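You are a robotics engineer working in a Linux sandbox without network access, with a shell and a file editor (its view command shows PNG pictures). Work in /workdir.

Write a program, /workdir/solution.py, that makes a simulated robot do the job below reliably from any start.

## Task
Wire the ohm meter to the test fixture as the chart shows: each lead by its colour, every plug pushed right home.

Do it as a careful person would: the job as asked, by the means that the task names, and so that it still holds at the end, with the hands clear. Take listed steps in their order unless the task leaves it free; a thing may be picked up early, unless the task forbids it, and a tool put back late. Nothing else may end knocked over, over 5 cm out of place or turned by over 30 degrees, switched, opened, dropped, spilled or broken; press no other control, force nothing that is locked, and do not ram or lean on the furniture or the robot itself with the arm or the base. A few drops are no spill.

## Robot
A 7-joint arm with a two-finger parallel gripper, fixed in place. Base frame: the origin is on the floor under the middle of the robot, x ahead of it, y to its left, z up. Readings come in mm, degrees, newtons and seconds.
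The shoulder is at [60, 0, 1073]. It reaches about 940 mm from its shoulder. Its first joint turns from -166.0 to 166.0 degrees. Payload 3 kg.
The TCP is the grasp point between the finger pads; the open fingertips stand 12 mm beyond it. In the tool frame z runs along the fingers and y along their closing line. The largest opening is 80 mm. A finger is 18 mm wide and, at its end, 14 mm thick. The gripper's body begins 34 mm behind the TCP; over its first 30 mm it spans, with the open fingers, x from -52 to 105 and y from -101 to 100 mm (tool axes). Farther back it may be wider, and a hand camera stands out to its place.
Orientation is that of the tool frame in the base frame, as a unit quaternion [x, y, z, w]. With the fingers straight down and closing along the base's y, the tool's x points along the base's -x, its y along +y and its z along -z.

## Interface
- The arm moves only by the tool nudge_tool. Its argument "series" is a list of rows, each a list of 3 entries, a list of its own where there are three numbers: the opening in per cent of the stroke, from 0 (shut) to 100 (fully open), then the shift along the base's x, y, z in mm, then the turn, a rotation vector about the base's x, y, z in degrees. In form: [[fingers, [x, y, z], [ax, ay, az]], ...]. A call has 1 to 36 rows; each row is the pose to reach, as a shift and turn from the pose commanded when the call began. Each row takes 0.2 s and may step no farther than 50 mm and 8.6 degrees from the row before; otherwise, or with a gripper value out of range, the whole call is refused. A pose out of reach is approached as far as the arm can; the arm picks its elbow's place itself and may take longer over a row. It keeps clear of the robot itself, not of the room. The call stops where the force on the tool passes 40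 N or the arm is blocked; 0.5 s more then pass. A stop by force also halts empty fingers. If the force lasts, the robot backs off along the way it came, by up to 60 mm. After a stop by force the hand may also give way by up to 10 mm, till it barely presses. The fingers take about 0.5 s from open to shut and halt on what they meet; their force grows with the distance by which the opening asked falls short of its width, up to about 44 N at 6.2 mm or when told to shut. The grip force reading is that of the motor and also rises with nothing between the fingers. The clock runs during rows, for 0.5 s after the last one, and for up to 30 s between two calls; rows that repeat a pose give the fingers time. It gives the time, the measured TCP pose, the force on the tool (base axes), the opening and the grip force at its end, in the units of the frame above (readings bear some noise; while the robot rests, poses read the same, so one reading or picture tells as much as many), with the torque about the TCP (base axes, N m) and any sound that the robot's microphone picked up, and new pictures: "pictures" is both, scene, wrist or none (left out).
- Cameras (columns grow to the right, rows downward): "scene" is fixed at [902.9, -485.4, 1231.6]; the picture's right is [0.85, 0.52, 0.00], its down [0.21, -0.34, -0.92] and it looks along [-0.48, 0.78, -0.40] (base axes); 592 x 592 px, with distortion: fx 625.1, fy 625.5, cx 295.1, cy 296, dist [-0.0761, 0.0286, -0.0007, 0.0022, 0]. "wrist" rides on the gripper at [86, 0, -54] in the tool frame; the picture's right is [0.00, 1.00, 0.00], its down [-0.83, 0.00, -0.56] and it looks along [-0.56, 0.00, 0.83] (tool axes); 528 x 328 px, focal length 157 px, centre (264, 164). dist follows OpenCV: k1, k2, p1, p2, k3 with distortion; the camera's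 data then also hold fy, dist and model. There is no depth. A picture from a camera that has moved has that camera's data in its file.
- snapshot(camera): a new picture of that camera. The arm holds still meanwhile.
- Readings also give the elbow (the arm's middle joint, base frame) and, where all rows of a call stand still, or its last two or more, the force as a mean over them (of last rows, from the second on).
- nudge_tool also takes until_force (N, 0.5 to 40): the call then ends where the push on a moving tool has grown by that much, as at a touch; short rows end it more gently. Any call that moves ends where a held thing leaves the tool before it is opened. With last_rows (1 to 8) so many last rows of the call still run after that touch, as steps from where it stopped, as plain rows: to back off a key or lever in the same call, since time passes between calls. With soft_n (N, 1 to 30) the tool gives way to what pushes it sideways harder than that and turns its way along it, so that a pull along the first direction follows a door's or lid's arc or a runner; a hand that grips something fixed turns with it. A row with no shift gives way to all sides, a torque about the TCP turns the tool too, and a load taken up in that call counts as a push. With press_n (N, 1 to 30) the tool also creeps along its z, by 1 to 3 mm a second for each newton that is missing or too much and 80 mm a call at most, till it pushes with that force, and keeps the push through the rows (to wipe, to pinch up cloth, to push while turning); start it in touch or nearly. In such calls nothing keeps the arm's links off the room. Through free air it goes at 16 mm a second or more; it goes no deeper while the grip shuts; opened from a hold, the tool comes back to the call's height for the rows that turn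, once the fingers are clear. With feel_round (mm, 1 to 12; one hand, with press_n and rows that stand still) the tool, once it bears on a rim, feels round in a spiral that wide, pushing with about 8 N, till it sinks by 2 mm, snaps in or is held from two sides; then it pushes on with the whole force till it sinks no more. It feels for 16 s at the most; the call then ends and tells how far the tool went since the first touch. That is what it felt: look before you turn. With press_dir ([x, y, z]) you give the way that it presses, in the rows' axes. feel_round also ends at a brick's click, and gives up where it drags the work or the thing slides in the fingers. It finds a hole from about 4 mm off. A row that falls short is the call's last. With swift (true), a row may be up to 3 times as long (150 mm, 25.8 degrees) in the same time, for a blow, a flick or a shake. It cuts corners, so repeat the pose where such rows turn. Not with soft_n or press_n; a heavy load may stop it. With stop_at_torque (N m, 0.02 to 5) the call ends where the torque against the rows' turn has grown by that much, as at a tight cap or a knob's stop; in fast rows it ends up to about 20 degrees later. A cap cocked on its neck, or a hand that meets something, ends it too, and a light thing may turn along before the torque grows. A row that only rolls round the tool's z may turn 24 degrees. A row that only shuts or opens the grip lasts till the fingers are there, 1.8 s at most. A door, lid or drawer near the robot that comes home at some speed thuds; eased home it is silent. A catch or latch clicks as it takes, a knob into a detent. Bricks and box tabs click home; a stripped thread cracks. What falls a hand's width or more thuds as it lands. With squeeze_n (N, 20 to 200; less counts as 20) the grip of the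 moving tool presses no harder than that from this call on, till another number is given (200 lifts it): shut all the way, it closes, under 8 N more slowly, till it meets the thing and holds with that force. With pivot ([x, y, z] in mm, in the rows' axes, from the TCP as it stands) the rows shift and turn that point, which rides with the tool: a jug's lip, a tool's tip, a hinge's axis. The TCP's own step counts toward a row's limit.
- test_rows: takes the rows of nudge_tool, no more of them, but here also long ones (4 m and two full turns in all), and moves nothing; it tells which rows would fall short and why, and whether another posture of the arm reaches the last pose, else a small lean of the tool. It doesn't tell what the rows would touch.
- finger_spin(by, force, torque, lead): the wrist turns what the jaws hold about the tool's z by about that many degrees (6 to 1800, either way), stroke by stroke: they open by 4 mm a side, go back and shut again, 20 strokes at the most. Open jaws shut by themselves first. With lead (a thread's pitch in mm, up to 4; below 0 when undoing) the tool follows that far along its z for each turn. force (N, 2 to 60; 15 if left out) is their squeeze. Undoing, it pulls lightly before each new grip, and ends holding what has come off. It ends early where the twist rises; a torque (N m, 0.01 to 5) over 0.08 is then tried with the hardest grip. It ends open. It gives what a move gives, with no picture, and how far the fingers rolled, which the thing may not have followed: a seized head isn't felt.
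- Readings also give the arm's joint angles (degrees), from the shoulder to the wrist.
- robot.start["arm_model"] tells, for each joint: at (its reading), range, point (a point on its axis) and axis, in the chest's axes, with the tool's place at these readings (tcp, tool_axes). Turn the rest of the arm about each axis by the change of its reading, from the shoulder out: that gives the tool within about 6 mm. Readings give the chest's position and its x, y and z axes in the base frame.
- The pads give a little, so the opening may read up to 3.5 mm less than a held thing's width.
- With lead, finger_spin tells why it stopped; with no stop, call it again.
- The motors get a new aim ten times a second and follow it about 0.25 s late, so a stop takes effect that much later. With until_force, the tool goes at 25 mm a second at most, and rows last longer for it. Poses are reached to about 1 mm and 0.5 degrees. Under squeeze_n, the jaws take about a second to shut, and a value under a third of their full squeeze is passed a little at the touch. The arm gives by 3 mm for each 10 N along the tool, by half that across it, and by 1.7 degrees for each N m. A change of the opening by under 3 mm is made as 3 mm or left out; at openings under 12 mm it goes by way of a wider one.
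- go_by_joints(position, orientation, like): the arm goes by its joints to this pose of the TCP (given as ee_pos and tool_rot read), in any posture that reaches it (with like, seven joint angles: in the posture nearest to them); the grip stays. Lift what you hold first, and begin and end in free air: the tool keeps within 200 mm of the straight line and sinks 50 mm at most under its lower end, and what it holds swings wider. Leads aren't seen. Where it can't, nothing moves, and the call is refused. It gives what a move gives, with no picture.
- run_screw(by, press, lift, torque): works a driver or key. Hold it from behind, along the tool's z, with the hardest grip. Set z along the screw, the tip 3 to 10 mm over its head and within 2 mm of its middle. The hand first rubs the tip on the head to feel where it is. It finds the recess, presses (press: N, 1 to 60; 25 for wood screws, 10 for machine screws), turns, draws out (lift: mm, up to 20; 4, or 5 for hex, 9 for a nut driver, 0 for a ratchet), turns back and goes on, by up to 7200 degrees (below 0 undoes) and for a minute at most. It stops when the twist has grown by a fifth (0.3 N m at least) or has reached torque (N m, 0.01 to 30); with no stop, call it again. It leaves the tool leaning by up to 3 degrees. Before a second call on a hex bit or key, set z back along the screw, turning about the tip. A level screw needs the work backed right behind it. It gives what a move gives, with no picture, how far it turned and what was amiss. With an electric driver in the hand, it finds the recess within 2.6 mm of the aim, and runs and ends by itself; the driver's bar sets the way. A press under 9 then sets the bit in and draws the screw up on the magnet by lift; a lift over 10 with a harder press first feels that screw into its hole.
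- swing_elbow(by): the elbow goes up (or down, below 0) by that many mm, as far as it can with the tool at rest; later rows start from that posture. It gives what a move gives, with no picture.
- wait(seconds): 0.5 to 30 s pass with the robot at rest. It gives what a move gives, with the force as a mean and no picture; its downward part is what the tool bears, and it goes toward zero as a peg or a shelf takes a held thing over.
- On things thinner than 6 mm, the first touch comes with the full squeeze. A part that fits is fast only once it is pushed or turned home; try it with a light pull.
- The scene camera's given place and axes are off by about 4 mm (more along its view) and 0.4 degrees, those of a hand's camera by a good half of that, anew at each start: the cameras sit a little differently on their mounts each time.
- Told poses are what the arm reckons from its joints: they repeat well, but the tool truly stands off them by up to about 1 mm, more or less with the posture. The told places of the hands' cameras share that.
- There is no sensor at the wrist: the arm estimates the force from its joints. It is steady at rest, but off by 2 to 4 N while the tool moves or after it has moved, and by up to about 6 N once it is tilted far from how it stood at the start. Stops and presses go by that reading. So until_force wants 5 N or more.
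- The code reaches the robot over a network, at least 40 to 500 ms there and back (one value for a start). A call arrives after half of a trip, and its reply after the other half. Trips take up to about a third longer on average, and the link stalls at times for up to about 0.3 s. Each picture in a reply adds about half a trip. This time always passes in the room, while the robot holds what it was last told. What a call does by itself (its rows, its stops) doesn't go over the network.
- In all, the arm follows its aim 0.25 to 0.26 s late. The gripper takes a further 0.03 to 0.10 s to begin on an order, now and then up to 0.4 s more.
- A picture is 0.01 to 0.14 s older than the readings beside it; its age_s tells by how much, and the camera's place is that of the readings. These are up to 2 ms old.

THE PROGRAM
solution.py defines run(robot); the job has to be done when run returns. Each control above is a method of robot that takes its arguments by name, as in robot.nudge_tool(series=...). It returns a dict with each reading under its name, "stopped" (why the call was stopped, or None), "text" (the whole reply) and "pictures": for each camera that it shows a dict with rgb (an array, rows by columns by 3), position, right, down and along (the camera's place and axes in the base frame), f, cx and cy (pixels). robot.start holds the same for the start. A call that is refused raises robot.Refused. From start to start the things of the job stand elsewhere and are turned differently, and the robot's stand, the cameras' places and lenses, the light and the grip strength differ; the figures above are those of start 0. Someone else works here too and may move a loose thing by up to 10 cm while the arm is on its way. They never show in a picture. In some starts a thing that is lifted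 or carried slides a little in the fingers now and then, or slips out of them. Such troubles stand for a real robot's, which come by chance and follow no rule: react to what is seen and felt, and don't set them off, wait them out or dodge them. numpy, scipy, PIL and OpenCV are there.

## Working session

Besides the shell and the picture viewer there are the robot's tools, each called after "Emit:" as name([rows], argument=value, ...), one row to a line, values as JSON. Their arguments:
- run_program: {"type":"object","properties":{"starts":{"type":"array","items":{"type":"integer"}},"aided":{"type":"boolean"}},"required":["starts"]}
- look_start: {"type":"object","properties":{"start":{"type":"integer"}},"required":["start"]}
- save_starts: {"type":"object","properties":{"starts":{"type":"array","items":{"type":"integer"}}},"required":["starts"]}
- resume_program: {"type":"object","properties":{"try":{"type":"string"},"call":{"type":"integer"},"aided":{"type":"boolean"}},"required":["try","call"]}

Start 0 reads:
time: 0.0
ee_pos: [459.7, 53.0, 998.5]
tool_rot: [0.0, 1.0, 0.0, 0.0]
contact_force: [0.0, 0.0, 0.0]
moment: [0.0, 0.0, 0.0]
width: 79.9
grip_force: 0.1
joint angles: [7.3, -19.3, 0.3, 150.9, 0.1, 48.4, 7.4]
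elbow: [33.0, -3.1, 1398.0]
chest position: [-0.1, -0.1, 1073.3]
chest axes: [[1.0, 0.0, 0.0], [0.0, 1.0, 0.0], [0.0, 0.0, 1.0]]
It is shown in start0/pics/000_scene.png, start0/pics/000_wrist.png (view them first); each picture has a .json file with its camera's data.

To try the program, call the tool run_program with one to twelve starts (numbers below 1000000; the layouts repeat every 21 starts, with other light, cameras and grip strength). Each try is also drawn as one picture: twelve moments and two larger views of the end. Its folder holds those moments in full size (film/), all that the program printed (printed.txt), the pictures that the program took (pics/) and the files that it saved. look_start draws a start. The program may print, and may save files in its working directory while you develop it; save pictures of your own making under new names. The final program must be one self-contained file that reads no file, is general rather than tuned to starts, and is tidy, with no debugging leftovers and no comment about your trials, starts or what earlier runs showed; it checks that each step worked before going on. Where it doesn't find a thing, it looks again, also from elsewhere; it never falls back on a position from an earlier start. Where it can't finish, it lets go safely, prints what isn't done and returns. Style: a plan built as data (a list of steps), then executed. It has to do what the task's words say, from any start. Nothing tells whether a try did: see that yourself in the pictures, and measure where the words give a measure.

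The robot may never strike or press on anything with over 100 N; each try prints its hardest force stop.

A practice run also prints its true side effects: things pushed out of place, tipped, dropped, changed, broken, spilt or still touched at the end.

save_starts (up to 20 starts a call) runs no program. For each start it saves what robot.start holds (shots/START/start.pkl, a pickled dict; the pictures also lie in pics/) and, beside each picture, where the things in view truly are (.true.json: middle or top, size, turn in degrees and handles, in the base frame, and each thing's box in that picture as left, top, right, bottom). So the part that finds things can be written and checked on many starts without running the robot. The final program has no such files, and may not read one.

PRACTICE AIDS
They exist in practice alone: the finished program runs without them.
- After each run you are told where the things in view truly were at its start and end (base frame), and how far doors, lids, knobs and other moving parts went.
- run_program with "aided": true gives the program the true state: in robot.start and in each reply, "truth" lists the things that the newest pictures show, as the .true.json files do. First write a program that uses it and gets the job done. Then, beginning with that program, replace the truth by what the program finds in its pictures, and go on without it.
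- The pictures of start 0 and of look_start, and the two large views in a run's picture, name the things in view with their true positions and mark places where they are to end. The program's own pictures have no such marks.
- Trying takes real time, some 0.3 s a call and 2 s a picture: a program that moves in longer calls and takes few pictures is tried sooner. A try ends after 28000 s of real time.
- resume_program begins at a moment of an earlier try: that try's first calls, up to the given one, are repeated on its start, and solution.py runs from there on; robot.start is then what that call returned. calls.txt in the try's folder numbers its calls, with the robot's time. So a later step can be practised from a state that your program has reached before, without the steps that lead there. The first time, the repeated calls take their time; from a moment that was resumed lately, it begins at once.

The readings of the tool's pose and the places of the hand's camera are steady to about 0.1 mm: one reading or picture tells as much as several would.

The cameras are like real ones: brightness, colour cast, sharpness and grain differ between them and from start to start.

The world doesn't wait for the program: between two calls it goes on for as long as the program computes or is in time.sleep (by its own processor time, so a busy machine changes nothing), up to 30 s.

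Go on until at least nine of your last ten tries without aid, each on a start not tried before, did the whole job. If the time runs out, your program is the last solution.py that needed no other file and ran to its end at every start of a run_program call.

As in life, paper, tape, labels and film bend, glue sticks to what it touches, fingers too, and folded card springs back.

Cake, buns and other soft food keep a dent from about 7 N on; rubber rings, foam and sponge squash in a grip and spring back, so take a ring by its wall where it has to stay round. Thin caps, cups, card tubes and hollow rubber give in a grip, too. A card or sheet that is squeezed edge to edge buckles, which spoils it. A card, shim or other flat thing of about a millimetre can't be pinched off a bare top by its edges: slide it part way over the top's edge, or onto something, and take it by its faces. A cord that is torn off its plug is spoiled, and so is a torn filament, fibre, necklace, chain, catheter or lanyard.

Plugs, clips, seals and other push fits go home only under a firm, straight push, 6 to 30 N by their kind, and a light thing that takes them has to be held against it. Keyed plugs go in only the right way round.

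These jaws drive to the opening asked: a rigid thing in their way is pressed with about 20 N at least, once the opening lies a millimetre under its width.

```bash
cd /workdir && ls -laR . | head -50 && cat start0/pics/*.json; nproc; free -g; python3 -c "import cv2, scipy, numpy; print(cv2.__version__, scipy.__version__, numpy.__version__)"
```

```text
.:
total 16
drwxr-xr-x  4 agent agent 4096 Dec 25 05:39 .
drwxr-xr-x 22 root  root  4096 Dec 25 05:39 ..
drwxr-xr-x  2 agent agent 4096 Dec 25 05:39 pics
drwxr-xr-x  3 agent agent 4096 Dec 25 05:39 start0

./pics:
total 8
drwxr-xr-x 2 agent agent 4096 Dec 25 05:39 .
drwxr-xr-x 4 agent agent 4096 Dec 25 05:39 ..

./start0:
total 12
drwxr-xr-x 3 agent agent 4096 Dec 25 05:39 .
drwxr-xr-x 4 agent agent 4096 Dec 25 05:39 ..
drwxr-xr-x 2 agent agent 4096 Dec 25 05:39 pics

./start0/pics:
total 704
drwxr-xr-x 2 agent agent   4096 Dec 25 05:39 .
drwxr-xr-x 3 agent agent   4096 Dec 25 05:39 ..
-rw-r--r-- 1 agent agent    270 Jan  1  1970 000_scene.json
-rw-r--r-- 1 agent agent 444019 Jan  1  1970 000_scene.png
-rw-r--r-- 1 agent agent    194 Jan  1  1970 000_wrist.json
-rw-r--r-- 1 agent agent 254116 Jan  1  1970 000_wrist.png
{"position": [902.9, -485.4, 1231.6], "right": [0.8523, 0.5231, 0.0], "down": [0.2108, -0.3434, -0.9152], "along": [-0.4787, 0.78, -0.403], "f": 625.1, "cx": 295.1, "cy": 296.0, "fy": 625.5, "dist": [-0.0761, 0.0286, -0.0007, 0.0022, 0], "model": "radial", "age_s": 0.1}{"position": [374.4, 52.6, 1054.0], "right": [-0.0003, 1.0, -0.0015], "down": [0.8274, 0.0011, 0.5617], "along": [0.5617, -0.0011, -0.8274], "f": 156.8, "cx": 264.0, "cy": 164.0, "age_s": 0.024}2
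               total        used        free      shared  buff/cache   available
Mem:               3           0           3           0           0           3
Swap:              0           0           0
4.12.0 1.16.1 2.3.5
```

View /workdir/start0/pics/000_scene.png

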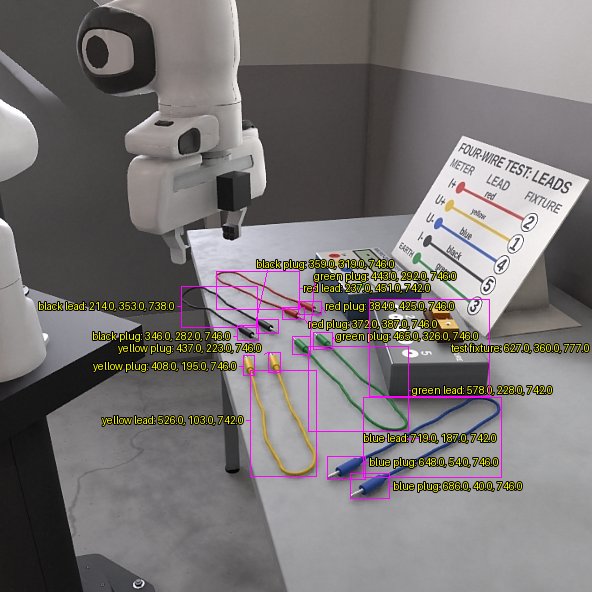

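View /workdir/start0/pics/000_wrist.png

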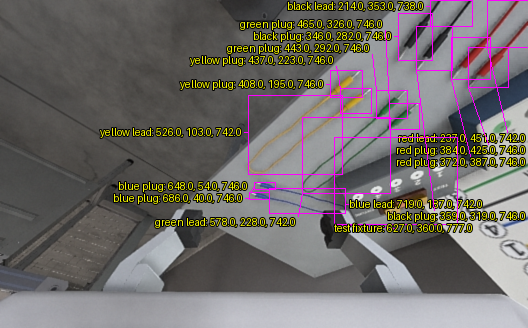

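Emit:
save_starts(starts=[0,1,2,3,4,5,6,7,8,9,10,11,12,13,14,15,16,17,18,19])

```text
shots/0: start.pkl, pics/000_scene.true.json, pics/000_wrist.true.json
shots/1: start.pkl, pics/000_scene.true.json, pics/000_wrist.true.json
shots/2: start.pkl, pics/000_scene.true.json, pics/000_wrist.true.json
shots/3: start.pkl, pics/000_scene.true.json, pics/000_wrist.true.json
shots/4: start.pkl, pics/000_scene.true.json, pics/000_wrist.true.json
shots/5: start.pkl, pics/000_scene.true.json, pics/000_wrist.true.json
shots/6: start.pkl, pics/000_scene.true.json, pics/000_wrist.true.json
shots/7: start.pkl, pics/000_scene.true.json, pics/000_wrist.true.json
shots/8: start.pkl, pics/000_scene.true.json, pics/000_wrist.true.json
shots/9: start.pkl, pics/000_scene.true.json, pics/000_wrist.true.json
shots/10: start.pkl, pics/000_scene.true.json, pics/000_wrist.true.json
shots/11: start.pkl, pics/000_scene.true.json, pics/000_wrist.true.json
shots/12: start.pkl, pics/000_scene.true.json, pics/000_wrist.true.json
shots/13: start.pkl, pics/000_scene.true.json, pics/000_wrist.true.json
shots/14: start.pkl, pics/000_scene.true.json, pics/000_wrist.true.json
shots/15: start.pkl, pics/000_scene.true.json, pics/000_wrist.true.json
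shots/16: start.pkl, pics/000_scene.true.json, pics/000_wrist.true.json
shots/17: start.pkl, pics/000_scene.true.json, pics/000_wrist.true.json
shots/18: start.pkl, pics/000_scene.true.json, pics/000_wrist.true.json
shots/19: start.pkl, pics/000_scene.true.json, pics/000_wrist.true.json
```

Emit:
save_starts(starts=[20])

```text
shots/20: start.pkl, pics/000_scene.true.json, pics/000_wrist.true.json
```

```bash
cd /workdir && ls -R shots/0 && cat shots/0/pics/000_scene.true.json; echo; cat shots/0/pics/000_wrist.true.json; python3 -c "
import pickle
d=pickle.load(open('shots/0/start.pkl','rb'))
for k,v in d.items():
    if k=='pictures':
        for c,p in v.items(): print(c,{a:(b.shape if hasattr(b,'shape') and b.ndim==3 else b) for a,b in p.items()})
    else: print(k,v)
"
```

```text
shots/0:
pics
start.pkl

shots/0/pics:
000_scene.json
000_scene.png
000_scene.true.json
000_wrist.json
000_wrist.png
000_wrist.true.json
{"time_s": 0.0, "things": [{"name": "red lead", "centre": [237.0, 451.0, 742.0], "corners": [[347.0, 395.0, 746.0], [359.0, 433.0, 746.0], [144.0, 499.0, 742.0], [135.0, 466.0, 742.0]], "top_z": 746.0, "box": [216, 271, 299, 309]}, {"name": "red plug", "centre": [384.0, 425.0, 746.0], "size": [12.0, 12.0, 58.0], "yaw": -96.0, "tilt": 90, "foot_top_z": [740.0, 752.0], "box": [298, 301, 321, 314]}, {"name": "red plug", "centre": [372.0, 387.0, 746.0], "size": [12.0, 12.0, 58.0], "yaw": -102.0, "tilt": 90, "foot_top_z": [740.0, 752.0], "box": [282, 307, 304, 319]}, {"name": "yellow lead", "centre": [526.0, 103.0, 742.0], "corners": [[589.0, 15.0, 742.0], [610.0, 41.0, 742.0], [455.0, 204.0, 746.0], [427.0, 176.0, 746.0]], "top_z": 746.0, "box": [250, 370, 316, 476]}, {"name": "yellow plug", "centre": [408.0, 195.0, 746.0], "size": [12.0, 12.0, 58.0], "yaw":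 -150.0, "tilt": 90, "foot_top_z": [740.0, 752.0], "box": [243, 355, 254, 375]}, {"name": "yellow plug", "centre": [437.0, 223.0, 746.0], "size": [12.0, 12.0, 58.0], "yaw": -146.0, "tilt": 90, "foot_top_z": [740.0, 752.0], "box": [268, 352, 280, 372]}, {"name": "blue lead", "centre": [719.0, 187.0, 742.0], "corners": [[695.0, 66.0, 746.0], [769.0, 286.0, 742.0], [741.0, 294.0, 742.0], [658.0, 80.0, 746.0]], "top_z": 746.0, "box": [363, 397, 501, 477]}, {"name": "blue plug", "centre": [686.0, 40.0, 746.0], "size": [12.0, 12.0, 58.0], "yaw": 176.0, "tilt": 90, "foot_top_z": [740.0, 752.0], "box": [350, 473, 389, 498]}, {"name": "blue plug", "centre": [648.0, 54.0, 746.0], "size": [12.0, 12.0, 58.0], "yaw": -144.0, "tilt": 90, "foot_top_z": [740.0, 752.0], "box": [327, 456, 365, 479]}, {"name": "black lead", "centre": [214.0, 353.0, 738.0], "corners": [[321.0, 291.0, 746.0], [334.0, 328.0, 746.0], [120.0, 402.0, 734.0], [111.0, 383.0, 722.0]], "top_z": 746.0, "box": [181, 286, 257, 327]}, {"name": "black plug", "centre": [359.0, 319.0, 746.0], "size": [12.0, 12.0, 58.0], "yaw": 70.0, "tilt": 90, "foot_top_z": [738.0, 754.0], "box": [256, 319, 278, 333]}, {"name": "black plug", "centre": [346.0, 282.0, 746.0], "size": [12.0, 12.0, 58.0], "yaw": 70.0, "tilt": 90, "foot_top_z": [738.0, 754.0], "box": [237, 325, 258, 340]}, {"name": "green lead", "centre": [578.0, 228.0, 742.0], "corners": [[658.0, 158.0, 742.0], [674.0, 181.0, 742.0], [488.0, 311.0, 746.0], [466.0, 278.0, 746.0]], "top_z": 746.0, "box": [308, 346, 408, 431]}, {"name": "green plug", "centre": [443.0, 292.0, 746.0], "size": [12.0, 12.0, 58.0], "yaw": -139.0, "tilt": 90, "foot_top_z": [740.0, 752.0], "box": [292, 336, 310, 354]}, {"name": "green plug", "centre": [465.0, 326.0, 746.0], "size": [12.0, 12.0, 58.0],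 "yaw": 79.0, "tilt": 90, "foot_top_z": [740.0, 752.0], "box": [313, 332, 332, 349]}, {"name": "test fixture", "centre": [627.0, 360.0, 777.0], "size": [220.0, 140.0, 75.0], "yaw": -57.0, "tilt": 0, "foot_top_z": [740.0, 815.0], "box": [369, 299, 489, 396]}]}
{"time_s": 0.0, "things": [{"name": "red lead", "centre": [237.0, 451.0, 742.0], "corners": [[347.0, 395.0, 746.0], [359.0, 433.0, 746.0], [144.0, 499.0, 742.0], [135.0, 466.0, 742.0]], "top_z": 746.0, "box": [487, 0, 528, 47]}, {"name": "red plug", "centre": [384.0, 425.0, 746.0], "size": [12.0, 12.0, 58.0], "yaw": -96.0, "tilt": 90, "foot_top_z": [740.0, 752.0], "box": [468, 47, 508, 87]}, {"name": "red plug", "centre": [372.0, 387.0, 746.0], "size": [12.0, 12.0, 58.0], "yaw": -102.0, "tilt": 90, "foot_top_z": [740.0, 752.0], "box": [451, 37, 490, 79]}, {"name": "yellow lead", "centre": [526.0, 103.0, 742.0], "corners": [[589.0, 15.0, 742.0], [610.0, 41.0, 742.0], [455.0, 204.0, 746.0], [427.0, 176.0, 746.0]], "top_z": 746.0, "box": [248, 95, 342, 174]}, {"name": "yellow plug", "centre": [408.0, 195.0, 746.0], "size": [12.0, 12.0, 58.0], "yaw": -150.0, "tilt": 90, "foot_top_z": [740.0, 752.0], "box": [330, 70, 362, 97]}, {"name": "yellow plug", "centre": [437.0, 223.0, 746.0], "size": [12.0, 12.0, 58.0], "yaw": -146.0, "tilt": 90, "foot_top_z": [740.0, 752.0], "box": [340, 88, 371, 113]}, {"name": "blue lead", "centre": [719.0, 187.0, 742.0], "corners": [[695.0, 66.0, 746.0], [769.0, 286.0, 742.0], [741.0, 294.0, 742.0], [658.0, 80.0, 746.0]], "top_z": 746.0, "box": [269, 188, 345, 213]}, {"name": "blue plug", "centre": [686.0, 40.0, 746.0], "size": [12.0, 12.0, 58.0], "yaw": 176.0, "tilt": 90, "foot_top_z": [740.0, 752.0], "box": [249, 192, 269, 199]}, {"name": "blue plug", "centre": [648.0, 54.0, 746.0], "size":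 [12.0, 12.0, 58.0], "yaw": -144.0, "tilt": 90, "foot_top_z": [740.0, 752.0], "box": [254, 182, 275, 189]}, {"name": "black lead", "centre": [214.0, 353.0, 738.0], "corners": [[321.0, 291.0, 746.0], [334.0, 328.0, 746.0], [120.0, 402.0, 734.0], [111.0, 383.0, 722.0]], "top_z": 746.0, "box": [430, 0, 472, 26]}, {"name": "black plug", "centre": [359.0, 319.0, 746.0], "size": [12.0, 12.0, 58.0], "yaw": 70.0, "tilt": 90, "foot_top_z": [738.0, 754.0], "box": [416, 26, 452, 70]}, {"name": "black plug", "centre": [346.0, 282.0, 746.0], "size": [12.0, 12.0, 58.0], "yaw": 70.0, "tilt": 90, "foot_top_z": [738.0, 754.0], "box": [398, 13, 432, 60]}, {"name": "green lead", "centre": [578.0, 228.0, 742.0], "corners": [[658.0, 158.0, 742.0], [674.0, 181.0, 742.0], [488.0, 311.0, 746.0], [466.0, 278.0, 746.0]], "top_z": 746.0, "box": [302, 117, 390, 193]}, {"name": "green plug", "centre": [443.0, 292.0, 746.0], "size": [12.0, 12.0, 58.0], "yaw": -139.0, "tilt": 90, "foot_top_z": [740.0, 752.0], "box": [376, 90, 407, 118]}, {"name": "green plug", "centre": [465.0, 326.0, 746.0], "size": [12.0, 12.0, 58.0], "yaw": 79.0, "tilt": 90, "foot_top_z": [740.0, 752.0], "box": [389, 103, 419, 129]}, {"name": "test fixture", "centre": [627.0, 360.0, 777.0], "size": [220.0, 140.0, 75.0], "yaw": -57.0, "tilt": 0, "foot_top_z": [740.0, 815.0], "box": [334, 137, 457, 224]}]}stopped None
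text time: 0.0
ee_pos: [459.7, 53.0, 998.5]
tool_rot: [0.0, 1.0, 0.0, 0.0]
contact_force: [0.0, 0.0, 0.0]
moment: [0.0, 0.0, 0.0]
width: 79.9
grip_force: 0.1
joint angles: [7.3, -19.3, 0.3, 150.9, 0.1, 48.4, 7.4]
elbow: [33.0, -3.1, 1398.0]
chest position: [-0.1, -0.1, 1073.3]
chest axes: [[1.0, 0.0, 0.0], [0.0, 1.0, 0.0], [0.0, 0.0, 1.0]]
time 0.0
ee_pos [459.7, 53.0, 998.5]
tool_rot [0.0, 1.0, 0.0, 0.0]
contact_force [0.0, 0.0, 0.0]
moment [0.0, 0.0, 0.0]
width 79.9
grip_force 0.1
joint angles [7.3, -19.3, 0.3, 150.9, 0.1, 48.4, 7.4]
elbow [33.0, -3.1, 1398.0]
chest position [-0.1, -0.1, 1073.3]
chest axes [[1.0, 0.0, 0.0], [0.0, 1.0, 0.0], [0.0, 0.0, 1.0]]
scene {'position': array([ 902.9, -485.4, 1231.6]), 'right': array([0.8523, 0.5231, 0.    ]), 'down': array([ 0.2108, -0.3434, -0.9152]), 'along': array([-0.4787,  0.78  , -0.403 ]), 'f': 625.1, 'cx': 295.1, 'cy': 296.0, 'fy': 625.5, 'dist': array([-0.0761,  0.0286, -0.0007,  0.0022,  0.    ]), 'model': 'radial', 'age_s': 0.1, 'rgb': (592, 592, 3)}
wrist {'position': array([ 374.4,   52.6, 1054. ]), 'right': array([-3.0e-04,  1.0e+00, -1.5e-03]), 'down': array([0.8274, 0.0011, 0.5617]), 'along': array([ 0.5617, -0.0011, -0.8274]), 'f': 156.8, 'cx': 264.0, 'cy': 164.0, 'age_s': 0.024, 'rgb': (328, 528, 3)}
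arm_model {'at': [7.3, -19.32, 0.26, 150.91, 0.09, 48.4, 7.44], 'range': [[-164.0, 164.0], [-99.0, 99.0], [-164.0, 164.0], [6.0, 174.0], [-164.0, 164.0], [-33.0, 179.0], [-209.0, 119.0]], 'point': [[60.0, 0.0, 0.0], [60.0, 0.0, 0.0], [-43.7, -13.3, 298.2], [33.4, -3.0, 325.5], [372.5, 41.6, 132.3], [372.5, 41.6, 132.3], [459.8, 53.0, 25.4]], 'axis': [[0.0, 0.0, 1.0], [-0.1271, 0.9919, 0.0], [-0.3282, -0.042, 0.9437], [-0.1313, 0.9913, -0.0015], [0.7416, 0.0972, -0.6637], [-0.1302, 0.9915, -0.0003], [0.0003, -0.0002, -1.0]], 'slides': [False, False, False, False, False, False, False], 'tcp': [459.8, 53.0, -74.6], 'tool_axes': [[-1.0, -0.0007, -0.0003], [-0.0007, 1.0, -0.0002], [0.0003, -0.0002, -1.0]]}
```

View /workdir/shots/0/pics/000_scene.png

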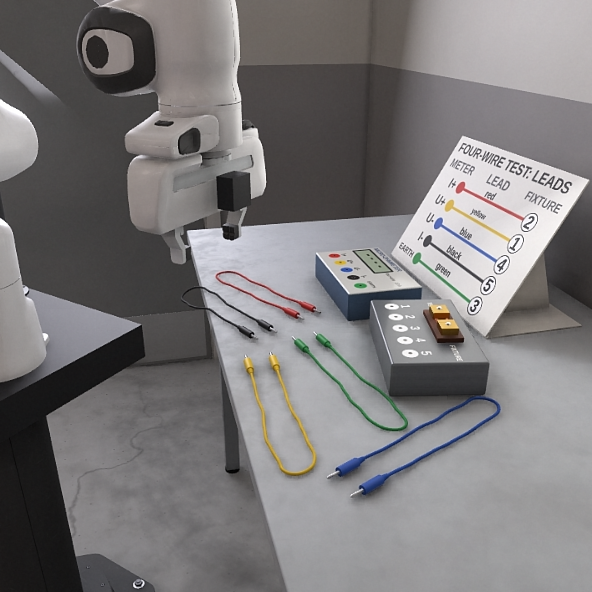

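```bash
cd /workdir && mkdir -p view && python3 -c "
from PIL import Image, ImageDraw
for g in range(4):
    W=Image.new('RGB',(592*3,592*2))
    for i in range(6):
        s=g*6+i
        if s>20: break
        im=Image.open(f'shots/{s}/pics/000_scene.png'); ImageDraw.Draw(im).text((5,5),str(s),fill=(255,255,0))
        W.paste(im,(592*(i%3),592*(i//3)))
    W.save(f'view/scene{g}.png')
"
```

```text
(no output)
```

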